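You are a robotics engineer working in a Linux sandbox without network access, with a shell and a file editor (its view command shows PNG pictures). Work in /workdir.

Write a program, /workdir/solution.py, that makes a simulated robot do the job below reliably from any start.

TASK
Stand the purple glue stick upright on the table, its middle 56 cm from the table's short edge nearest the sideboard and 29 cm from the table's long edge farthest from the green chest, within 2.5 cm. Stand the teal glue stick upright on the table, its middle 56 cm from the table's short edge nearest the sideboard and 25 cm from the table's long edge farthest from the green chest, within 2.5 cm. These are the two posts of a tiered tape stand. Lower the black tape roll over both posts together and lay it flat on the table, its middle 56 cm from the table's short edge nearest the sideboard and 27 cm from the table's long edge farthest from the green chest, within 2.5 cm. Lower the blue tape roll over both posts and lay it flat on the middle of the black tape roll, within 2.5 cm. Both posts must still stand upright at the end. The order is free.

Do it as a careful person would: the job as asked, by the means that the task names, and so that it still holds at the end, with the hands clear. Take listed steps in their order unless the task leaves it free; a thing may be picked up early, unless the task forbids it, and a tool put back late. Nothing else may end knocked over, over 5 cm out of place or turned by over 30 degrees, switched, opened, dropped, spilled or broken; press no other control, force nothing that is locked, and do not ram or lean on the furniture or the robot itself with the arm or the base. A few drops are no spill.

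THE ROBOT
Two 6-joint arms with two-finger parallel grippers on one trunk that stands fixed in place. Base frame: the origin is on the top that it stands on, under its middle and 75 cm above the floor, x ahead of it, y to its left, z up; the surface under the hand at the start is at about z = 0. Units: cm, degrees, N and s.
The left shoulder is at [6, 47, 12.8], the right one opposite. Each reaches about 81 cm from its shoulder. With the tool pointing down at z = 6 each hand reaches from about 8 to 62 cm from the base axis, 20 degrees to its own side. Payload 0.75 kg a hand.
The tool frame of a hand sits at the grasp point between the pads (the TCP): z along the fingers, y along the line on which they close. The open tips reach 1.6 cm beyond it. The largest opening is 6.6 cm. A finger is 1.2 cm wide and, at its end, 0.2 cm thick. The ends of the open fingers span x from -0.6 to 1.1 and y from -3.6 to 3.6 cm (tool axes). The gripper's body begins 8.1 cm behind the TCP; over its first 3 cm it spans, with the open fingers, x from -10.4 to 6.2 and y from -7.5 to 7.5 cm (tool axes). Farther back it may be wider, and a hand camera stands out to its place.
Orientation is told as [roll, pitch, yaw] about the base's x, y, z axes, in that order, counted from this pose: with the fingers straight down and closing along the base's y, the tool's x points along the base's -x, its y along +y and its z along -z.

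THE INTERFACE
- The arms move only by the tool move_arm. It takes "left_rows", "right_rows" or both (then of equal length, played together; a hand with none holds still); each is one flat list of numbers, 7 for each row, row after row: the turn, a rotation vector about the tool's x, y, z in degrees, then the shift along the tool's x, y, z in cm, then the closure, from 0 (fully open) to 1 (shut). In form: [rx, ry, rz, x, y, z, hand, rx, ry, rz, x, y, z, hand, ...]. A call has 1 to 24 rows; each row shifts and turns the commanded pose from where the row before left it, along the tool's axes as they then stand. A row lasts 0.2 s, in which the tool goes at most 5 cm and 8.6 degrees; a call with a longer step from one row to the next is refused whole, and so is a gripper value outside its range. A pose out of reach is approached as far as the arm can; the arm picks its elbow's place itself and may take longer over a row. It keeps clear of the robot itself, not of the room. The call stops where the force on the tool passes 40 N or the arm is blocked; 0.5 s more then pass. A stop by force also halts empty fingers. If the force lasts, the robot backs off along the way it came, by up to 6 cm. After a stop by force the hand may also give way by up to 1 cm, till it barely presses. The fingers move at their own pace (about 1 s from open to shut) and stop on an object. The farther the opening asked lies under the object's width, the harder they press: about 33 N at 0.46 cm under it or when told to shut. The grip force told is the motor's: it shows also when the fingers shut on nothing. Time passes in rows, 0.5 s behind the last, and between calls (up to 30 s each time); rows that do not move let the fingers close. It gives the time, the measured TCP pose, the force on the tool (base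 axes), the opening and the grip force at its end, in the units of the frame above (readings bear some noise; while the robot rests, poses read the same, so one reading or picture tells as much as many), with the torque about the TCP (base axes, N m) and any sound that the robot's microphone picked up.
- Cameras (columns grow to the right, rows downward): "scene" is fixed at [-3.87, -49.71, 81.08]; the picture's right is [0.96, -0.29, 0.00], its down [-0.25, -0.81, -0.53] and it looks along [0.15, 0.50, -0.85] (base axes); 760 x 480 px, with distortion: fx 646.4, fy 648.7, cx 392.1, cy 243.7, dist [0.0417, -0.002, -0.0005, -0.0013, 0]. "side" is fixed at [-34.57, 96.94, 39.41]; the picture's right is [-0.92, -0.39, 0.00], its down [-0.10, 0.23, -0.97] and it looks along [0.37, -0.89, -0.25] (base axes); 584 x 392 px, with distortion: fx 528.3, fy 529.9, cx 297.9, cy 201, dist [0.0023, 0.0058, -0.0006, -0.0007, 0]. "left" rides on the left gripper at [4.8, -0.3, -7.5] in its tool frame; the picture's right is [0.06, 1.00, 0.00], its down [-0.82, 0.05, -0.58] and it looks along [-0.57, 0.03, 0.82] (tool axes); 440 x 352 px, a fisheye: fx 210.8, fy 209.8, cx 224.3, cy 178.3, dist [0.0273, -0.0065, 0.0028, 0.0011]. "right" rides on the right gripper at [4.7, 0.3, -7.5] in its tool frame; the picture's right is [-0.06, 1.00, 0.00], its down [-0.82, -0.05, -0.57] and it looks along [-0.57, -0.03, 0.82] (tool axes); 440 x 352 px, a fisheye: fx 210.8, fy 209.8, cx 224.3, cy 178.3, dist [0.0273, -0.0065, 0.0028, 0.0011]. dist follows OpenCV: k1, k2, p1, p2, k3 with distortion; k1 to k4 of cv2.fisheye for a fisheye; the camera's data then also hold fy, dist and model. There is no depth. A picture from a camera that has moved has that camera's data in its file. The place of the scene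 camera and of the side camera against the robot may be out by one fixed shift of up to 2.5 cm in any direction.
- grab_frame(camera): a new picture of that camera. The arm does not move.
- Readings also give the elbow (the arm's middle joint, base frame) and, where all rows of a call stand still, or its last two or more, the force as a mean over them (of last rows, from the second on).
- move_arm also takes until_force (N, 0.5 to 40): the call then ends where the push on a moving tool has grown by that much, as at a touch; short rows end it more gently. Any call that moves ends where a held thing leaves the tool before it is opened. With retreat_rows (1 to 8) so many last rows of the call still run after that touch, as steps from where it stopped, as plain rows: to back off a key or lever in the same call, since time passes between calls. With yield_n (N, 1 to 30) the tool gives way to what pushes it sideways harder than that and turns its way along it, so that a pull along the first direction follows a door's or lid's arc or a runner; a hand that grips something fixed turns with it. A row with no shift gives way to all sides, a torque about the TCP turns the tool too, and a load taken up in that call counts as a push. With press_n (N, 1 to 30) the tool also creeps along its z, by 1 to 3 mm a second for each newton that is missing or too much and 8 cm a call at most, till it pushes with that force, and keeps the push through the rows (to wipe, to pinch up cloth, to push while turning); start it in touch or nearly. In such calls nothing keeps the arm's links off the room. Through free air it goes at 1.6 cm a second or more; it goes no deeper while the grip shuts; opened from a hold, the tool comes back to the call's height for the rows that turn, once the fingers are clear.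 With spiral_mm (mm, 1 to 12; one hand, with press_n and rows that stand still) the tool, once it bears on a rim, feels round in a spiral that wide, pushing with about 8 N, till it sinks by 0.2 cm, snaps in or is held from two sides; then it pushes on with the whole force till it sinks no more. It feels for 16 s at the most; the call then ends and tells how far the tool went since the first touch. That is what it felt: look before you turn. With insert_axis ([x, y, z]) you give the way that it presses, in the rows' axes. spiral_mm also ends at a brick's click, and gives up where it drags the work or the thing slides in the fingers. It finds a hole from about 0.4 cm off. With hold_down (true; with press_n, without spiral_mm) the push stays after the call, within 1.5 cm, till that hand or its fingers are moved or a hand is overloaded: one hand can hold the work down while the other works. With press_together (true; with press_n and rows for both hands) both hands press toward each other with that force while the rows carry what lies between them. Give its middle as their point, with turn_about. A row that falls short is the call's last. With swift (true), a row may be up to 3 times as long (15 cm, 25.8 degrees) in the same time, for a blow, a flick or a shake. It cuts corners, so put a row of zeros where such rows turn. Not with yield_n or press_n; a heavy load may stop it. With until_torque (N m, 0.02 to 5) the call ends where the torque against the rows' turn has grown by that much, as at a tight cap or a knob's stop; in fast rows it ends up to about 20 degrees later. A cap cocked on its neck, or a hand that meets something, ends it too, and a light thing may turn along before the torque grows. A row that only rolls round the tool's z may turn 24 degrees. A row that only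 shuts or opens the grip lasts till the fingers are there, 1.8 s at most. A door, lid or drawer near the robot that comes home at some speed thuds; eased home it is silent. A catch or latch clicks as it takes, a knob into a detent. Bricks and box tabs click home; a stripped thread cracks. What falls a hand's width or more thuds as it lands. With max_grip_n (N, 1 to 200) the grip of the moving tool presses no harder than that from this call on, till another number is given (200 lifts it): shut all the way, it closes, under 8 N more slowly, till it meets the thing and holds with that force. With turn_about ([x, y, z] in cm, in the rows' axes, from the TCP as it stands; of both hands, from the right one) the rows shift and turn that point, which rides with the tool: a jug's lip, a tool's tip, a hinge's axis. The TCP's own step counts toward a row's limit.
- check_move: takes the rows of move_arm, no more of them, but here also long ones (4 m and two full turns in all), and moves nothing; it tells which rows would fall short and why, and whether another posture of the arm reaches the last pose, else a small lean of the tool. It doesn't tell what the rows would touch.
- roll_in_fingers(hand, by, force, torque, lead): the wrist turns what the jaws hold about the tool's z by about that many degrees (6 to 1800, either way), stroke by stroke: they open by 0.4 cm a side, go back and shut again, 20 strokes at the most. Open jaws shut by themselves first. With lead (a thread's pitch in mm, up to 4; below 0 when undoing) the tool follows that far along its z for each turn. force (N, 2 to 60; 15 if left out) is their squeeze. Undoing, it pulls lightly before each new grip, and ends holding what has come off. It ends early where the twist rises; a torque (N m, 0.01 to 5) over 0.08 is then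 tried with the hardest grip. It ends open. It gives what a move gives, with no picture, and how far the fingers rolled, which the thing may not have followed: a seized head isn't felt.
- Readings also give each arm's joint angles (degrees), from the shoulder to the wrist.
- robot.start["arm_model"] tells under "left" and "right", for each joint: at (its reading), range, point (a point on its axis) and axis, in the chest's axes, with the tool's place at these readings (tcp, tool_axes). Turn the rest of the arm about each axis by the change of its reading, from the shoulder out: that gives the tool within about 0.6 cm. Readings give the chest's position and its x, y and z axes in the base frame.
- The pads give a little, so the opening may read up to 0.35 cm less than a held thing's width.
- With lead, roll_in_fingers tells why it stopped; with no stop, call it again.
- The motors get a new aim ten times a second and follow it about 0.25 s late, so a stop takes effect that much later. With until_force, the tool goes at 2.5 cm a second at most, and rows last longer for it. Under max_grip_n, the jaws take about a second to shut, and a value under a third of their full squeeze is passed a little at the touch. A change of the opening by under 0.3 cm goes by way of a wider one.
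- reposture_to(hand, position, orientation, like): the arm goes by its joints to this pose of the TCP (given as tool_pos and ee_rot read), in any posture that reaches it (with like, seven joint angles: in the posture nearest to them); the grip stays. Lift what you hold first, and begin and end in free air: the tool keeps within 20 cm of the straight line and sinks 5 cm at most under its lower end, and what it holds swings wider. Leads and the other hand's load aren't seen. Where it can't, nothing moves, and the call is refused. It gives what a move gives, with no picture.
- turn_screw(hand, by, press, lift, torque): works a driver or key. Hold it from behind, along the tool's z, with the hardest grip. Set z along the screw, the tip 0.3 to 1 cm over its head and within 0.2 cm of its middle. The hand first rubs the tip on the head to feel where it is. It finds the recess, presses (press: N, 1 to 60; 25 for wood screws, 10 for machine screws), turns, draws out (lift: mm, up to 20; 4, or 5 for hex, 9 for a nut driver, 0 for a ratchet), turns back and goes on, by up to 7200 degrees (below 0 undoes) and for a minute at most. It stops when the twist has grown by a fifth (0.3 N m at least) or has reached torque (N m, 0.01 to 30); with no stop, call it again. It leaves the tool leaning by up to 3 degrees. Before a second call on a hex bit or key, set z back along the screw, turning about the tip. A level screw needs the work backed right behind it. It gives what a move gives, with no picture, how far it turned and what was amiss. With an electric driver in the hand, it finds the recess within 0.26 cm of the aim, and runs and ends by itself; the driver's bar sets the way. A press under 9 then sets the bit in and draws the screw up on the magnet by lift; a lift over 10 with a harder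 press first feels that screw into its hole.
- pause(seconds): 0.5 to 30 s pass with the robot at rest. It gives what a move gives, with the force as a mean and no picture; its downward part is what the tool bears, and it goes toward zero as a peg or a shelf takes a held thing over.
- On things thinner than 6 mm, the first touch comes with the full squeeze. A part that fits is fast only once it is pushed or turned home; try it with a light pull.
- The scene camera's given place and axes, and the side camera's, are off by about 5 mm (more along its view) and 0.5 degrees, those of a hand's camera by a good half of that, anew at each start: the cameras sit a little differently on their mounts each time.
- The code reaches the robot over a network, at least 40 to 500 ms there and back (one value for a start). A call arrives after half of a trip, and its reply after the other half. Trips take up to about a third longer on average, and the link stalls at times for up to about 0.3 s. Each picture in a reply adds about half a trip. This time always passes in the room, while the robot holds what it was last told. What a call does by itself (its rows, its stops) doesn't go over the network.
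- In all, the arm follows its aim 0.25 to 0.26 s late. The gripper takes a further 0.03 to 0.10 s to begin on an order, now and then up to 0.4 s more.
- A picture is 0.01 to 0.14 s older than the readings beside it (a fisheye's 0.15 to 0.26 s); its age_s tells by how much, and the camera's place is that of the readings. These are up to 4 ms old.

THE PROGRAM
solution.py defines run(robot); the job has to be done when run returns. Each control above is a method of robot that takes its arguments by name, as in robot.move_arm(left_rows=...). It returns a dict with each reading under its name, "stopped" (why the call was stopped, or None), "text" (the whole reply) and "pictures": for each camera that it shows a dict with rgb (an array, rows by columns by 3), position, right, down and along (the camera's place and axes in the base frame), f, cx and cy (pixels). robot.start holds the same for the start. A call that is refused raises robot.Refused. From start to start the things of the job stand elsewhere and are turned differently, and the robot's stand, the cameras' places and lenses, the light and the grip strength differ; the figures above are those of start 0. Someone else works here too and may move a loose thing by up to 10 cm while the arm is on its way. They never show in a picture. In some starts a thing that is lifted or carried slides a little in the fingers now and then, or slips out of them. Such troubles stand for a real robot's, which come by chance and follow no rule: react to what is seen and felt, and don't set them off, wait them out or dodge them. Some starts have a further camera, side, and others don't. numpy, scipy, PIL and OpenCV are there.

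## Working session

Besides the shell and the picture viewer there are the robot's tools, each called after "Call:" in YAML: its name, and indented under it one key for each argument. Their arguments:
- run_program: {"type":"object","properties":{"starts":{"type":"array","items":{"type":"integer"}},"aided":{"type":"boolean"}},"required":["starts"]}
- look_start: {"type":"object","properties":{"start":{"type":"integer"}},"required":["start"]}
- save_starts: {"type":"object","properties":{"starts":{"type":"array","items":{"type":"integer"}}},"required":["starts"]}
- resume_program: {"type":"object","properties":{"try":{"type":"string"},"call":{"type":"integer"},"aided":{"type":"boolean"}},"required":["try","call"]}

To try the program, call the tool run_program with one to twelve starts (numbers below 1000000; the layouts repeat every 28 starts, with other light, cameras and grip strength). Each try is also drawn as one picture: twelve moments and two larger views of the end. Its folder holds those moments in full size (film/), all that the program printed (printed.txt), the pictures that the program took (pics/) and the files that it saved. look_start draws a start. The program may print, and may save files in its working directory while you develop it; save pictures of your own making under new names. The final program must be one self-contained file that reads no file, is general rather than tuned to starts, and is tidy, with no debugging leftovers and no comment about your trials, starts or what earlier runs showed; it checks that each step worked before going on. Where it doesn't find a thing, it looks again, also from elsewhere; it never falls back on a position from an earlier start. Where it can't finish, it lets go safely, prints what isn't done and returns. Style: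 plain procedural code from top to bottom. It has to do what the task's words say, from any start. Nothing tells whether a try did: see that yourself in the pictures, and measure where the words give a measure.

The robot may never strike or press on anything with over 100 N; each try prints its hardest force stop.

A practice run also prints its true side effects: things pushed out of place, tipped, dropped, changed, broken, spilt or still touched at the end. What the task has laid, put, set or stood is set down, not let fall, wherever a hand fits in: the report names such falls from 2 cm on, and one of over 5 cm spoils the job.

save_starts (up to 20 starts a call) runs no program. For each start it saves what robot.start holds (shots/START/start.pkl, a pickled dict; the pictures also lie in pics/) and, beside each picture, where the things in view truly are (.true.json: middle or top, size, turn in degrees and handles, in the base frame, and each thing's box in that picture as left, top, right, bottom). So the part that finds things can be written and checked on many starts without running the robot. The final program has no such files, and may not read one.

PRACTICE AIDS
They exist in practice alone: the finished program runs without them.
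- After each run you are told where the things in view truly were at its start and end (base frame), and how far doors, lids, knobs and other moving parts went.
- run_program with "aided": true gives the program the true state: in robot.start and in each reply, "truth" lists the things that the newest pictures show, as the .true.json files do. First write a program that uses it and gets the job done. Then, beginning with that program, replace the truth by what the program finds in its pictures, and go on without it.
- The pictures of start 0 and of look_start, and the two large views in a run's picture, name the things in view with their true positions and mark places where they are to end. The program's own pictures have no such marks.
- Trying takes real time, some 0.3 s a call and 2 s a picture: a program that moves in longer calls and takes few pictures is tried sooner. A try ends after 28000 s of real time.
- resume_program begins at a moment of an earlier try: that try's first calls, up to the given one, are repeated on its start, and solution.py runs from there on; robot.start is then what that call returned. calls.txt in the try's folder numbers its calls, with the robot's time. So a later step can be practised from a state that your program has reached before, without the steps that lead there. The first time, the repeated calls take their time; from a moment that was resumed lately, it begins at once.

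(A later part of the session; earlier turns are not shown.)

```bash
cd /workdir && cat src/b_cam.py src/c_calib.py
```

```text
# ---------------------------------------------------------------- pictures

def grab(camera):
    shot = dict(state["robot"].grab_frame(camera=camera)["pictures"][camera])
    axes = Rotation.from_matrix(np.array([shot["right"], shot["down"], shot["along"]]).T)
    shot.update(camera=camera, told=frame(shot["position"], axes.as_matrix()))
    if camera in HANDS:
        shot.update(joints=read_joints(camera), reading=read_pose(camera),
                    opening=read_opening(camera), drift=state[camera]["drift"])
    shot["pose"] = camera_pose(shot)
    shot["clear"] = clear_pixels(shot)
    return shot


def hand_pose(shot):
    pose = modelled_pose(shot["camera"], shot["joints"], shot["reading"], state[shot["camera"]]["offsets"])
    return nudged(pose, shot["drift"])


def camera_pose(shot):
    if shot["camera"] not in HANDS:
        return nudged(shot["told"], state["scene error"])
    on_tool = nudged(np.linalg.inv(shot["reading"]) @ shot["told"], state[shot["camera"]]["mount"])
    return hand_pose(shot) @ on_tool


def project(shot, points, pose=None):
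    """Pixels of points in the base frame; far outside the picture if they are not in front."""
    pose = shot["pose"] if pose is None else pose
    x, y, z = np.moveaxis((np.asarray(points, float) - pose[:3, 3]) @ pose[:3, :3], -1, 0)
    k = np.r_[shot.get("dist", []), np.zeros(5)]
    if shot.get("model") == "fisheye":
        radius = np.hypot(x, y) + 1e-9
        angle = np.arctan2(radius, z)
        r2 = angle * angle
        scale = angle * (1 + r2 * (k[0] + r2 * (k[1] + r2 * (k[2] + r2 * k[3])))) / radius
        u, v, hidden = x * scale, y * scale, angle > 1.45
    else:
        x, y = x / np.maximum(z, 1.0), y / np.maximum(z, 1.0)
        r2 = x * x + y * y
        scale = 1 + r2 * (k[0] + r2 * (k[1] + r2 * k[4]))
        u = x * scale + 2 * k[2] * x * y + k[3] * (r2 + 2 * x * x)
        v = y * scale + 2 * k[3] * x * y + k[2] * (r2 + 2 * y * y)
        hidden = (z < 1) | (r2 > 1.5)
    pixels = np.stack([u * shot["f"] + shot["cx"], v * shot.get("fy", shot["f"]) + shot["cy"]], -1)
    return np.where(hidden[..., None], -1e4, pixels)


def sample(image, pixels):
    """The image's values at these pixels, 0 outside."""
    flat = np.asarray(pixels, np.float32).reshape(-1, 2)
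    padded = np.pad(flat, ((0, -len(flat) % 256), (0, 0))).reshape(-1, 256, 2)
    values = cv2.remap(np.asarray(image, np.float32), padded, None, cv2.INTER_LINEAR)
    return values.reshape(-1, *image.shape[2:])[:len(flat)].reshape(*pixels.shape[:-1], *image.shape[2:])


def blur(image, sigma):
    return cv2.GaussianBlur(np.asarray(image, np.float32), (0, 0), sigma)


def paint_hull(mask, shot, points, value, pose=None):
    """Fill the outline that a convex body has in the picture."""
    pixels = project(shot, points, pose)
    pixels = pixels[pixels[:, 0] > -1e3]
    if len(pixels) > 2:
        cv2.fillConvexPoly(mask, cv2.convexHull(np.rint(pixels).astype(np.int32)), value)


# A finger in sections: z, least and greatest x, inner and outer face from the plane of its tip.
FINGER = [(1.7, -0.7, 0.9, -0.05, 0.3), (-3.4, -1.8, 2.1, 0.1, 2.7), (-6.0, -2.8, 2.4, 0.2, 2.9),
          (-8.0, -3.0, 2.4, 0.3, 2.9)]
# A finger's outline as its camera sees it: x, y from the plane of its tip, z.
FINGER_OUTLINE = np.concatenate([np.linspace((1.3, 1.88, -1.5), (0.85, -0.11, 1.6), 16)[1:-1],
                                 np.linspace((0.85, 0, 1.6), (-0.17, 0, 1.6), 6)[1:-1],
                                 np.linspace((-0.17, 0, 1.6), (-1.5, 0.29, -3), 16)[1:-1]])


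def finger_points(opening, side, sections=FINGER):
    return np.array([[x, side * (opening / 2 + y), z]
                     for z, x0, x1, y0, y1 in sections for x in (x0, x1) for y in (y0, y1)])


def clear_pixels(shot):
    """1 where the picture shows the room, 0 on the fingers and outside the lens."""
    mask = np.ones(shot["rgb"].shape[:2], np.uint8)
    if shot["camera"] in HANDS:
        rows, columns = np.indices(mask.shape)
        mask[np.hypot(columns - shot["cx"], rows - shot["cy"]) > 1.1 * shot["f"]] = 0
        on_tool = np.linalg.inv(hand_pose(shot)) @ shot["pose"]
        for side in (-1, 1):
            for k in range(len(FINGER) - 1):
                paint_hull(mask, shot, finger_points(shot["opening"], side, FINGER[k:k + 2]), 0, on_tool)
    return cv2.erode(mask, np.ones((5, 5), np.uint8)).astype(np.float32)


# ---------------------------------------------------------------- the cloth as a map

def window_round(centre, reach):
    i, j = (centre[0] - MAP_X[0]) / CELL, (centre[1] - MAP_Y[0]) / CELL
    n = reach / CELL
    return np.s_[int(max(0, i - n)):int(max(0, i + n)), int(max(0, j - n)):int(max(0, j + n))]


def top_view(shot, window):
    """The picture laid onto the table's plane, and where it is valid."""
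    pixels = project(shot, GRID[window])
    return sample(shot["rgb"], pixels), (sample(shot["clear"], pixels) > 0.99).astype(np.float32)


def pattern(colours, valid):
    """The cloth's stripes in colour and brightness, freed from light and shadow."""
    total = colours.sum(2) + 15
    stripes = np.dstack([colours @ [1, -0.5, -0.5] / total, np.log(total) / 4])
    valid, weight = valid[..., None], blur(valid, 8)[..., None] + 1e-3
    stripes = blur((stripes - blur(stripes * valid, 8) / weight) * valid, 0.7)
    return (stripes / np.sqrt(blur(stripes ** 2, 12) / weight + 0.008 ** 2)).astype(np.float32)


def without_arms(scenes):
    """One scene picture from several: each part comes from those that show colour there, not a grey arm."""
    pictures = np.array([scene["rgb"] for scene in scenes], np.float32)
    weights = np.array([blur(np.ptp(rgb, axis=2) / (rgb.max(2) + 20), 5) for rgb in pictures])[..., None] ** 6 + 1e-12
    return {**scenes[0], "rgb": (pictures * weights).sum(0) / weights.sum(0)}


def make_map(scene):
    colours, valid = top_view(scene, np.s_[:, :])
    state["map"] = pattern(colours, valid)


def match_patches(shot, search, half=16):
    """Pairs of table points: where a patch of this picture seems to lie, where the map has it."""
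    window = window_round(shot["pose"][:3, 3], min(36, 1.5 * shot["pose"][2, 3]))
    colours, valid = top_view(shot, window)
    stripes, cloth, span = pattern(colours, valid), state["map"], half + search
    pairs = []
    for i in range(half, valid.shape[0] - half, half):
        for j in range(half, valid.shape[1] - half, half):
            patch = np.s_[i - half:i + half + 1, j - half:j + half + 1]
            a, b = i + window[0].start, j + window[1].start
            if valid[patch].mean() < 0.85 or not (span <= a < len(MAP_X) - span and span <= b < len(MAP_Y) - span):
                continue
            likeness = cv2.matchTemplate(cloth[a - span:a + span + 1, b - span:b + span + 1],
                                         stripes[patch], cv2.TM_CCOEFF_NORMED)
            m, n = np.unravel_index(likeness.argmax(), likeness.shape)
            if 0 < m < 2 * search and 0 < n < 2 * search and 0.45 < likeness[m, n]:
                peak = [m + peak_offset(likeness[m - 1:m + 2, n]), n + peak_offset(likeness[m, n - 1:n + 2])]
                pairs.append([*GRID[a, b], *(GRID[a, b, :2] + (np.array(peak) - search) * CELL), 0,
                              likeness[m, n] ** 2])
    pairs = np.array(pairs).reshape(-1, 7)
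    return pairs[:, :3], pairs[:, 3:6], pairs[:, 6]


def peak_offset(three):
    return 0.5 * (three[0] - three[2]) / min(three[0] - 2 * three[1] + three[2], -1e-9)


def rays_to(pose, points):
    return (points - pose[:3, 3]) @ pose[:3, :3]


def on_table(pose, rays):
    rays = rays @ pose[:3, :3].T
    return pose[:2, 3] - rays[:, :2] * (pose[2, 3] / rays[:, 2:])


def register(shot, search, slack):
    """Correct a hand picture's pose by the map; slack is how far off it may be, in units of PLAY.

    Gives the agreeing patches as rays of this camera and points of the map, or None.
    """
    seen, mapped, weights = match_patches(shot, search)
    if len(seen) >= 10 and search > 8:
        agreeing = cv2.findHomography(seen[:, :2], mapped[:, :2], cv2.RANSAC, 0.3,
                                      maxIters=20000, confidence=0.9999)[1].ravel() > 0
        seen, mapped, weights = seen[agreeing], mapped[agreeing], weights[agreeing]
    if len(seen) < 10:
        return None
    rays, tool = rays_to(shot["pose"], seen), hand_pose(shot)
    on_tool = np.linalg.inv(tool) @ shot["pose"]

    def misses(change):
        return on_table(nudged(tool, change) @ on_tool, rays) - mapped[:, :2]

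    def residuals(change):
        return np.r_[(misses(change) * weights[:, None] / 0.06).ravel(), change / (slack * PLAY)]

    change = least_squares(residuals, np.zeros(6), loss="soft_l1").x
    change = least_squares(residuals, change, loss="cauchy").x
    agreeing = np.linalg.norm(misses(change), axis=1) < 0.2
    if agreeing.sum() < max(10, 0.4 * len(seen)):
        return None
    shot["drift"] = change_between(nudged(tool, -shot["drift"]), nudged(tool, change))
    shot["pose"] = camera_pose(shot)
    return rays[agreeing], mapped[agreeing], weights[agreeing]


def adjust(scene, shots, matches):
    """Fit the scene camera's error and the arms' joint offsets and camera mounts to the matches."""
    scene_rays = [rays_to(scene["pose"], mapped) for _, mapped, _ in matches]
    spread = np.r_[[1.5] * 3, [0.5] * 3, np.tile([1, 1, 1, 3, 3, 3] + [0.07] * 3 + [0.3] * 3, 2),
                   np.tile(PLAY, len(shots))]
    expected = np.concatenate([np.zeros(6), *(np.r_[np.zeros(6), state[h]["mount by fingers"]] for h in HANDS),
                               np.zeros(6 * len(shots))])

    def residuals(values):
        state["scene error"] = values[:6]
        for k, hand in enumerate(HANDS):
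            state[hand]["offsets"], state[hand]["mount"] = values[6 + 12 * k:18 + 12 * k].reshape(2, 6)
        scene["pose"] = camera_pose(scene)
        parts = [(values - expected) / spread]
        for shot, drift, (rays, _, weights), theirs in zip(shots, values[30:].reshape(-1, 6), matches, scene_rays):
            shot["drift"] = drift
            shot["pose"] = camera_pose(shot)
            miss = on_table(shot["pose"], rays) - on_table(scene["pose"], theirs)
            parts.append((miss * weights[:, None] / 0.1).ravel())
        return np.concatenate(parts)

    start = np.concatenate([state["scene error"], *(state[h][k] for h in HANDS for k in ("offsets", "mount")),
                            np.zeros(6 * len(shots))])
    residuals(least_squares(residuals, start, x_scale=spread, max_nfev=12, ftol=1e-4).x)




def forget_calibration():
    state.pop("table", None)
    state["scene error"] = np.zeros(6)
    for hand in HANDS:
        state[hand].update({error: np.zeros(6) for error in ("offsets", "mount", "drift")})


def find_mount(hand, shots):
    """How far the hand's camera sits from its told place, by the dark outline of the open fingers."""
    light = np.log(blur(np.mean([shot["rgb"] for shot in shots], 0), 0.8).mean(2) + 8)
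    on_tool = np.mean([np.linalg.inv(shot["reading"]) @ shot["told"] for shot in shots], 0)
    lattice, best = np.stack(np.meshgrid(*[np.arange(-11, 12)] * 3), -1).reshape(-1, 3), np.zeros(3)
    for shifts in (0.1 * lattice, 0.015 * lattice):
        contrast = 0
        for side in (-1, 1):
            points = (FINGER_OUTLINE + [0, FULL_OPENING / 2, 0]) * [1, side, 1] - best
            normals = outward_normals(project(shots[0], points, on_tool))[1:-1]
            pixels = project(shots[0], points[1:-1] - shifts[:, None], on_tool)
            contrast += np.tanh(sample(light, pixels + 1.5 * normals) - sample(light, pixels - 1.5 * normals)).sum(1)
        best = best + shifts[contrast.argmax()]
    state[hand]["mount"] = state[hand]["mount by fingers"] = np.r_[best, 0, 0, 0]
    note("mount", hand, best, contrast.max() / 60)
    for shot in shots:
        shot["drift"] = np.zeros(6)
        shot["pose"] = camera_pose(shot)
        shot["clear"] = clear_pixels(shot)


def calibrate(scene, shots):
    """Bring the scene camera and both arms into agreement."""
    forget_calibration()
    scene["pose"] = camera_pose(scene)
    for hand in HANDS:
        find_mount(hand, [shot for shot in shots if shot["camera"] == hand])
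    for search, slack in ((40, 20), (8, 4), (4, 2)):
        make_map(scene)
        matches = [register(shot, search, slack) for shot in shots]
        matched = [(shot, match) for shot, match in zip(shots, matches) if match is not None]
        if search > 8:
            matched = without_misfits(matched)
        note("calibrate", search, [0 if m is None else len(m[0]) for m in matches], len(matched))
        well_matched = [shot["camera"] for shot, match in matched if search > 4 or len(match[0]) >= 30]
        if min(well_matched.count(hand) for hand in HANDS) < 2 or (search == 4 and len(well_matched) < 7):
            raise Trouble("the hand pictures don't match the scene picture")
        for shot in shots:
            shot["drift"] = np.zeros(6)
        adjust(scene, *zip(*matched))
        for shot in shots:
            shot["pose"] = camera_pose(shot)
    make_map(scene)


def without_misfits(matched):
    """Drop pictures that have locked onto the wrong repeat of the cloth's pattern."""
    kept = []
    for hand in HANDS:
        own = [(shot, match) for shot, match in matched if shot["camera"] == hand]
        drifts = np.array([shot["drift"] for shot, _ in own]).reshape(-1, 6)
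        apart = np.linalg.norm(drifts[:, None, :2] - drifts[None, :, :2], axis=-1)
        if own:
            votes = (apart < 1.8) @ [len(match[0]) for _, match in own]
            kept += [pair for pair, distance in zip(own, apart[votes.argmax()]) if distance < 1.8]
    return kept


def balance_colours(shots):
    """Per camera, the gains that make the cloth look grey on the whole."""
    for camera in {shot["camera"] for shot in shots}:
        means = []
        for shot in shots:
            if shot["camera"] == camera:
                colours, valid = top_view(shot, window_round([15, -5], 22))
                means.append(blur(colours, 12)[blur(valid, 12) > 0.98])
        means = np.concatenate(means) + 1
        state["gains", camera] = 1 / np.median(3 * means / means.sum(1, keepdims=True), axis=0)


EDGE_ROUNDING = 0.4  # the cloth seems to end this much before it hangs down


def edge_points(shot, across):
    """Points where the cloth gives way to the yellower floor, going along -x (across 0) or -y (1)."""
    colours, valid = top_view(shot, np.s_[:, :])
    colours = colours * state["gains", shot["camera"]]
    blueness = colours[..., 2] / (colours.sum(2) + 3)
    valid = valid * (gap(GRID, shot["pose"][:3, 3]) < 1.2 * shot["pose"][2, 3])
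    blueness, valid, grid = (np.moveaxis(a, across, 1) for a in (blueness, valid, GRID))
    points, band = [], 12
    for i in range(0, len(valid) - 16, 16):
        profile, seen = blueness[i:i + 16].mean(0), valid[i:i + 16].min(0)
        step = np.convolve(profile, np.repeat([1, -1], band) / band, "same")
        step *= np.convolve(seen, np.ones(2 * band + 8), "same") > 2 * band + 7.5
        if step.max() > 0.05:
            first = np.argmax(step > 0.05)
            j = first + np.argmax(step[first:first + 2 * band])
            points.append((grid[i + 8, j, :2] + grid[i + 7, j - 1, :2]) / 2)
    return points


def find_corner(shots):
    """The table's frame: at the corner of the long edge behind the robot and the short edge on its right."""
    edges = [np.reshape([point for shot in shots for point in edge_points(shot, across)], (-1, 2))
             for across in (0, 1)]
    edges = [points[points[:, across] < limit] for across, (points, limit) in enumerate(zip(edges, (0, -45)))]
    best = (0, None)
    for angle in np.arange(-8, 8, 0.1) if min(len(points) for points in edges) > 3 else []:
        axes, support, corner = rotation(angle * UP), [], np.zeros(3)
        for across, points in enumerate(edges):
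            distances = points @ axes[:2, across]
            votes = np.exp(-((distances[:, None] - distances) / 0.25) ** 2)
            weights = votes[votes.sum(1).argmax()]
            support.append(weights.sum())
            corner += axes[:, across] * np.average(distances, weights=weights)
        if min(support) > 3 and sum(support) > best[0]:
            best = (sum(support), frame(corner, axes))
    note("corner", [len(e) for e in edges], best[0])
    if best[1] is None:
        raise Trouble("the table's edges aren't in view")
    return shifted(best[1], [-EDGE_ROUNDING, -EDGE_ROUNDING, 0])


def find_clutter(shots):
    """Points of the table, 1.8 cm apart, where the pictures don't agree on bare cloth."""
    total, squares, views = 0, 0, 0
    for shot in shots:
        colours, valid = top_view(shot, np.s_[:, :])
        valid = valid * (gap(GRID, shot["pose"][:3, 3]) < 1.1 * shot["pose"][2, 3])
        stripes = pattern(colours, valid)
        total, squares, views = total + stripes, squares + stripes ** 2, views + valid
    agreement = blur((total ** 2 - squares).mean(2), 7) / (blur(views * (views - 1), 7) + 0.5)
    return GRID[::12, ::12][agreement[::12, ::12] < 0.4]
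```

```bash
cd /workdir && cat src/d_things.py; cat shim.py build.py; diff exp3.py src/z_main.py
```

```text
# ---------------------------------------------------------------- finding the things

# A thing's pose has its origin in the middle of its bottom and its z along its axis.
THINGS = {"purple": {"title": "purple glue stick", "radius": 1.25, "height": 9.7},
          "teal": {"title": "teal glue stick", "radius": 1.25, "height": 9.7},
          "black": {"title": "black tape roll", "radius": 5.75, "height": 4.8},
          "blue": {"title": "blue tape roll", "radius": 5.6, "height": 2.5}}
STICKS, ROLLS = ("purple", "teal"), ("black", "blue")
CAP, FOOT = [(1.21, 6.1), (1.21, 9.6)], (1.27, 0.15)  # rings of a stick's outline: radius, height
HOLE_RADIUS, CORE_RADIUS = 3.8, 4.12


def posed_along(foot, axis):
    """A thing's pose with its y level."""
    across = unit(np.cross(UP, axis)) if axis[2] < 0.9999 else heading(90)
    return frame(foot, np.c_[np.cross(across, axis), across, axis])


def tilt_of(pose):
    return np.degrees(np.arccos(np.clip(pose[2, 2], -1, 1)))


def ramp(values, low, high):
    return np.clip((values - low) / (high - low), 0, 1)


def colour_map(shot, name):
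    """How much each pixel looks like this colour, from 0 to 1; "light" is the logarithm of brightness."""
    if "colours" not in shot:
        rgb = blur(shot["rgb"], 0.6) * state["gains", shot["camera"]].astype(np.float32)
        hue, saturation, value = cv2.split(cv2.cvtColor(rgb / 255, cv2.COLOR_RGB2HSV))

        def tint(middle, width, low, high):
            return ramp(np.abs((hue - middle + 180) % 360 - 180), 1.6 * width, width) * ramp(saturation, low, high)

        light = np.log(rgb.mean(2) + 8)
        usual = np.median(light[shot["clear"] > 0])
        shot["colours"] = {"purple": tint(287, 30, 0.12, 0.25), "teal": tint(167, 20, 0.27, 0.45),
                           "blue": tint(219, 12, 0.08, 0.2), "black": ramp(saturation, 0.3, 0.15) * ramp(value, 0.8, 0.6),
                           "white": ramp(saturation, 0.4, 0.25) * ramp(light - usual, -0.1, 0.5),
                           "tan": tint(38, 14, 0.05, 0.15), "light": light}
    return shot["colours"][name]


def ring(radius, z, count):
    angles = np.arange(count) * 2 * np.pi / count
    return np.c_[radius * np.cos(angles), radius * np.sin(angles), np.full(count, z)]


def stick_scores(shot, name, feet, axes):
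    """How well the picture shows a stick with these feet and axes, and how much of it is in view."""
    across = unit(np.cross(axes, feet - shot["pose"][:3, 3]))

    def pixels(heights, offsets):
        points = [feet + height * axes + offset * across for height in heights for offset in offsets]
        return project(shot, np.stack(points, 1))

    cap, white = colour_map(shot, name), colour_map(shot, "white")
    on_cap, on_body = pixels((6.8, 7.8, 8.8), (-0.7, 0, 0.7)), pixels((0.8, 2, 3.4, 4.8), (-0.6, 0.6))
    coloured = sample(cap, on_cap).mean(1) - sample(cap, pixels((7, 8.6), (-1.9, 1.9))).mean(1)
    covered = np.linalg.norm(on_body - on_cap[:, 1:2], axis=-1) < np.linalg.norm(on_cap[:, :1] - on_cap[:, 2:3], axis=-1)
    pale = np.where(covered, 0.6, sample(white, on_body)).mean(1) - 0.5 * sample(white, pixels((1.5, 4), (-1.9, 1.9))).mean(1)
    return np.maximum(coloured, 0) * (0.15 + np.maximum(pale, 0)), sample(shot["clear"], on_cap).mean(1)


def roll_scores(shot, name, feet):
    """The same for a roll that lies flat: a band of tape round a paler core."""
    def pixels(radius):
        return project(shot, feet[:, None] + ring(radius, THINGS[name]["height"], 20))

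    band, core = pixels(4.9), pixels(3.9)
    light, clear = colour_map(shot, "light"), sample(shot["clear"], band)
    paler = ramp(sample(light, core) - sample(light, pixels(4.6)), 0, 0.3)
    if name == "blue":
        likeness = sample(colour_map(shot, name), band) * (1 - 0.6 * sample(colour_map(shot, name), pixels(3.4)))
    else:
        likeness = sample(colour_map(shot, name), band) * paler * (0.4 + 0.6 * sample(colour_map(shot, "tan"), core))
    return (likeness * clear).sum(1) / np.maximum(clear.sum(1), 12), clear.mean(1)


def search(name, shots, near, reach, level=0.0, tilt=0):
    """The most likely pose of a thing resting at this level within reach of a point, and its score."""
    steps = np.arange(-reach, reach + 0.01, 0.35)
    spots = np.stack(np.meshgrid(steps + near[0], steps + near[1], [level]), -1).reshape(-1, 3)
    spots = spots[(gap(spots, near) <= reach) & (spots[:, 0] > -12) & (spots[:, 0] < 50)]
    if name in STICKS:
        along, up = np.sin(np.radians(tilt)), np.cos(np.radians(tilt))
        caps = spots + UP * (7.8 * up + THINGS[name]["radius"] * along)
        seen = sum(sample(blur(colour_map(shot, name), 2) * shot["clear"], project(shot, caps)) for shot in shots)
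        caps = caps[np.argsort(-seen)[:1000 if tilt else 3000]]
        directions = np.array([along * heading(angle) + up * UP for angle in range(0, 360, 10 if tilt else 360)])
        axes = np.tile(directions, (len(caps), 1))
        feet = np.repeat(caps, len(directions), 0) - 7.8 * axes
        results = [stick_scores(shot, name, feet, axes) for shot in shots]
    else:
        feet, axes = spots, np.tile(UP, (len(spots), 1))
        results = [roll_scores(shot, name, feet) for shot in shots]
    scores, views = np.moveaxis(np.array(results), 1, 0)
    views = views * (views > 0.6)
    total = (scores * views).sum(0) / np.maximum(views.sum(0), min(len(shots), 2))
    return posed_along(feet[total.argmax()], axes[total.argmax()]), total.max()


def outline(shot, pose, rings):
    """Points on the visible outline of a round convex body, in its own frame, and the outline's normals."""
    points = np.concatenate([ring(radius, z, 48) for radius, z in rings])
    pixels = project(shot, apply(pose, points))
    if pixels.min() < -1e3:
        return np.zeros((0, 3)), np.zeros((0, 2))
    hull = cv2.convexHull(pixels.astype(np.float32), returnPoints=False).ravel()
    lengths = np.r_[0, np.cumsum(np.linalg.norm(np.roll(pixels[hull], -1, 0) - pixels[hull], axis=1))]
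    places = np.linspace(0, lengths[-1], 60, endpoint=False)
    points = np.stack([np.interp(places, lengths, points[np.r_[hull, hull[0]], k]) for k in range(3)], 1)
    return points, outward_normals(project(shot, apply(pose, points)))


def outward_normals(pixels):
    normals = unit(np.roll(pixels, -1, 0) - np.roll(pixels, 1, 0)) @ [[0, -1], [1, 0]]
    return normals * np.sign(((pixels - pixels.mean(0)) * normals).sum())


def contours(shot, name, pose):
    """A thing's edges: points in its frame, normals in the picture, and the colour behind the normals."""
    radius, height = THINGS[name]["radius"], THINGS[name]["height"]
    if name in ROLLS:
        core, rim = ring(CORE_RADIUS, height, 72), ring(radius, height, 72)
        return [(core, -outward_normals(project(shot, apply(pose, core))), name),
                (rim, outward_normals(project(shot, apply(pose, rim))), name)]
    points, normals = outline(shot, pose, [FOOT] + CAP)
    body = points[:, 2] < CAP[0][1] - 0.3
    return [(*outline(shot, pose, CAP), name), (points[body], normals[body], "white")]


def hidden(shot, points, but):
    """Which points lie behind one of the other things."""
    camera = shot["pose"][:3, 3]
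    rays = points[:, None] + unit(camera - points)[:, None] * np.arange(0.4, 24, 0.4)[:, None]
    behind = np.zeros(len(points), bool)
    for name, pose in state["poses"].items():
        if name != but:
            x, y, z = np.moveaxis(apply(np.linalg.inv(pose), rays), -1, 0)
            radius = np.hypot(x, y)
            solid = (radius < THINGS[name]["radius"] + 0.2) & (radius > (HOLE_RADIUS - 0.2) * (name in ROLLS))
            behind |= (solid & (z > 0) & (z < THINGS[name]["height"])).any(1)
    return behind


def shows_cap(shot, name, pose):
    """Whether a stick's cap, as far as it is in view, has its colour. This needs no sharp edges."""
    points = apply(pose, np.concatenate([ring(0.4, 9.7, 10), ring(0.9, 9.7, 10), ring(0.8, 8.5, 10), ring(0.8, 7.5, 10)]))
    pixels = project(shot, points)
    visible = (sample(shot["clear"], pixels) > 0.9) & ~hidden(shot, points, name)
    return sample(colour_map(shot, name), pixels)[visible].sum() > 0.6 * max(visible.sum(), 8)


def find_edges(shot, pixels, normals, colour, reach):
    """For each point, how far along its normal the colour ends at a sharp edge, and how plainly."""
    steps = np.arange(-reach - 4, reach + 4.1, 0.5)
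    line = pixels[:, None] + steps[None, :, None] * normals[:, None]
    rgb, own = np.sqrt(sample(shot["rgb"], line) + 8), sample(colour_map(shot, colour), line)

    def shift(values, by):
        return values[:, 8 + by:len(steps) - 8 + by]

    sharpness = np.linalg.norm(shift(rgb, 1) + shift(rgb, 2) - shift(rgb, -1) - shift(rgb, -2), axis=-1)
    behind = sum(shift(own, -k) for k in (4, 6, 8)) / 3
    ahead = sum(shift(own, k) for k in (3, 5)) / 2
    even = 1 / (1 + np.linalg.norm(shift(rgb, -4) - shift(rgb, -8), axis=-1))
    clear = sample(shot["clear"], line)
    strength = sharpness * even * behind * (1 - 0.6 * ahead) * shift(clear, -4) * shift(clear, 4)
    best = strength.argmax(1)
    return steps[8 + best], strength[np.arange(len(best)), best], clear[:, len(steps) // 2] > 0.9


def fit(shots, name, pose, slack, reach=0.7):
    """Refine a pose on the edges in these pictures.

    slack is how far it may move, in its own axes and about its middle. Gives the pose and the share
    of its visible outline that agrees.
    """
    middle = frame([0, 0, THINGS[name]["height"] / 2])
    slack, change = np.asarray(slack, float), np.zeros(6)

    def posed(values):
        return pose @ middle @ frame(values[:3], rotation(values[3:])) @ np.linalg.inv(middle)

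    for share in (1, 1, 0.5, 0.3, 0.2):
        found, visible = [], 0
        for shot in shots:
            scale = shot["f"] / np.linalg.norm((posed(change) @ middle)[:3, 3] - shot["pose"][:3, 3])
            span = max(2.5, round(reach * share * scale))
            for points, normals, colour in contours(shot, name, posed(change)):
                if len(points):
                    pixels = project(shot, apply(posed(change), points))
                    offsets, strengths, clear = find_edges(shot, pixels, normals, colour, span)
                    clear &= ~hidden(shot, apply(posed(change), points), name)
                    good = clear & (strengths > 0.25)
                    visible += clear.sum()
                    found.append((shot, points[good], normals[good], (pixels + offsets[:, None] * normals)[good],
                                  np.sqrt(np.minimum(strengths[good] / 1.5, 1)), 0.6 + 0.1 * span))
        if sum(len(part[1]) for part in found) < 12:
            return pose, 0.0

        def misses(values):
            return [((project(shot, apply(posed(values), points)) - edges) * normals).sum(1)
                    for shot, points, normals, edges, _, _ in found]

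        def residuals(values):
            parts = [miss * part[4] / part[5] for miss, part in zip(misses(values), found)]
            return np.concatenate([*(np.sign(p) * np.sqrt(np.log1p(p * p)) for p in parts), values / slack])

        change = least_squares(residuals, change, x_scale=np.minimum(slack, 1), max_nfev=15).x
    return posed(change), (np.abs(np.concatenate(misses(change))) < 1.3).sum() / max(visible, 30)


def fit_resting(shots, name, pose, reach=0.7):
    """Fit a thing that slides, or swings round if it lies. What seems a change of height is the camera's error."""
    slack = [0.15, 2, 2, 10, 1e-3, 1e-3] if tilt_of(pose) > 75 else [2, 2, 0.15, 1e-3, 1e-3, 1e-3]
    found, quality = fit(shots, name, pose, slack, reach)
    return shifted(found, (pose[2, 3] - found[2, 3]) * UP), quality


def refine(shots, name, pose):
    """Fit a thing freely, then set it square on what it rests on if it is nearly so."""
    pose, quality = fit(shots, name, pose, [2, 2, 2, 15, 15, 1e-3])
    foot, axis, top = pose[:3, 3], pose[:3, 2], apply(pose, THINGS[name]["height"] * UP)
    levels = [0.0] + [THINGS[roll]["height"] for roll in ROLLS if roll != name]
    level = min(levels, key=lambda z: abs(z - foot[2]))
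    if tilt_of(pose) < (12 if name in STICKS else 6) and abs(foot[2] - level) < 0.8:
        pose = frame([*top[:2], level])
    elif name in STICKS and abs(tilt_of(pose) - 90) < 5 and foot[2] < 2:
        pose = posed_along([*foot[:2], THINGS[name]["radius"]], unit(axis * [1, 1, 0]))
    else:
        return posed_along(foot, axis), quality
    return fit_resting(shots, name, pose, 0.4)


def guesses(name, shots):
    """Poses to try for a thing: where it was last, then the best matches near there and on the whole table."""
    areas = [([15, -3], 48)]
    if name in state["poses"]:
        areas.insert(0, (state["poses"][name][:3, 3], 12))
        yield state["poses"][name]
    for near, reach in areas:
        for option in [{"tilt": t} for t in (0, 90, 30, 60)] if name in STICKS else [{"level": z} for z in (0, 4.8, 2.5)]:
            pose, score = search(name, shots, near, reach, **option)
            note("  guess", name, reach, option, pose[:3, 3], score)
            if score > 0.08:
                yield pose


def find(name, shots):
    """A thing's pose in these pictures, or None."""
    best = (0.45, None)
    for guess in guesses(name, shots):
        pose, quality = refine([shot for shot in shots if shot["camera"] in HANDS], name, guess)
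        note("  refined", name, pose[:3, 3], pose[:3, 2], quality)
        if quality > best[0]:
            best = (quality, pose)
        if quality > 0.62:
            break
    return best[1]


# ======== dev shim
import pickle as _pk, time as _tm, traceback as _tb
_SEEN=set(); _LOG=[]; _NOTES=[]
def note(*a):
    _NOTES.append(f"[{len(_LOG)} t={state.get('reply',{}).get('time_s')}] "+' '.join(np.array2string(np.asarray(x),precision=2,suppress_small=True,max_line_width=200) if isinstance(x,(np.ndarray,np.floating,float)) else str(x) for x in a))
class _Rec:
    def __init__(s,r): s._r=r; s.start=r.start; s.Refused=r.Refused
    def __getattr__(s,n):
        f=getattr(s._r,n)
        def g(**k):
            o=f(**k); _LOG.append((n,k,o))
            if n=='grab_frame' and o.get('truth'):
                o['pictures'][k['camera']]['truth']=o['truth']
                T=[(t['name'][0],*t['centre'],t['tilt']) for t in o['truth'] if t['name'] in('glue stick','duct tape','masking tape')]
                T=[t for t in T if t not in _SEEN]; _SEEN.update(T)
                if T: note('    truth',*T)
            if o.get('stopped'): note('STOPPED',o['stopped'],'|',o['text'][:300].replace('\n','; '))
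            if 'sound' in o.get('text','') or 'heard' in o.get('text',''): note('SOUND',[l for l in o['text'].split('\n') if 'sound' in l or 'heard' in l])
            return o
        return g
_run=run
def run(robot):
    try: _run(_Rec(robot))
    except BaseException:
        note(_tb.format_exc()); print(_tb.format_exc()[-400:])
    finally:
        _pk.dump({'start':robot.start,'calls':_LOG,'keep':[{k:v for k,v in s.items() if k!='colours'} for s in state.get('keep',[])],'cal':{k:v for k,v in state.items() if k not in('robot','keep')}},open('log.pkl','wb')); open('notes.txt','w').write('\n'.join(_NOTES)+'\n')
import sys,glob,re
parts=sorted(glob.glob('src/[a-y]_*.py'))+[sys.argv[1] if len(sys.argv)>1 and sys.argv[1]!='final' else 'src/z_main.py']
s=''.join(open(p).read() for p in parts)
if 'final' in sys.argv:
    s=''.join(l for l in s.splitlines(True) if not re.match(r'\s*note\(',l))
else: s+=open('shim.py').read()
open('solution.py','w').write(s)
139,142d138
<             if not state.get("toppled"):
<                 state["toppled"] = True
<                 topple()
<                 continue
152,177d147
< 
< 
< def topple():
<     rng = np.random.default_rng(int(abs(state["robot"].start["right_tool_pos"][0]) * 100))
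<     for name in STICKS:
<         hand, held, end = plan(name, place_of(name), [0])
<         for other in HANDS:
<             if other != hand: park(other)
<         held = pick(hand, name, held)
<         withdraw(hand, apply(held, thing_points(name)))
<         for _ in range(500):
<             a = rng.uniform(-90, 90); sign = rng.choice([-1, 1])
<             foot = np.r_[rng.uniform(12, 28), rng.uniform(-22, 10), 0.8]
<             tool = tool_pose([0, 0, 0], a, 30 * sign)
<             tool = shifted(tool, foot - (tool @ held)[:3, 3])
<             line = foot + np.outer(np.linspace(-2, 12, 8), unit((tool @ held)[:3, 2] * [1, 1, 0]))
<             if crowding(line, name) == 0 and crowding(apply(tool, hand_points(6.6)), name) == 0 and stretch(hand, shifted(tool, 12 * UP)) < 2 and solve_joints(hand, tool) is not None and solve_joints(hand, shifted(tool, 12 * UP)) is not None:
<                 break
<         note("TOPPLE", name, foot, a, sign)
<         travel(hand, tool, apply(held, thing_points(name)))
<         creep(hand, tool, 2.5)
<         set_opening(hand, 5)
<         state["robot"].pause(seconds=1)
<         withdraw(hand)
<         state["poses"][name] = posed_along(line[1] * [1, 1, 0] + 1.25 * UP, unit(line[2] - line[1]))
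<     state["poses"].pop("teal")
```

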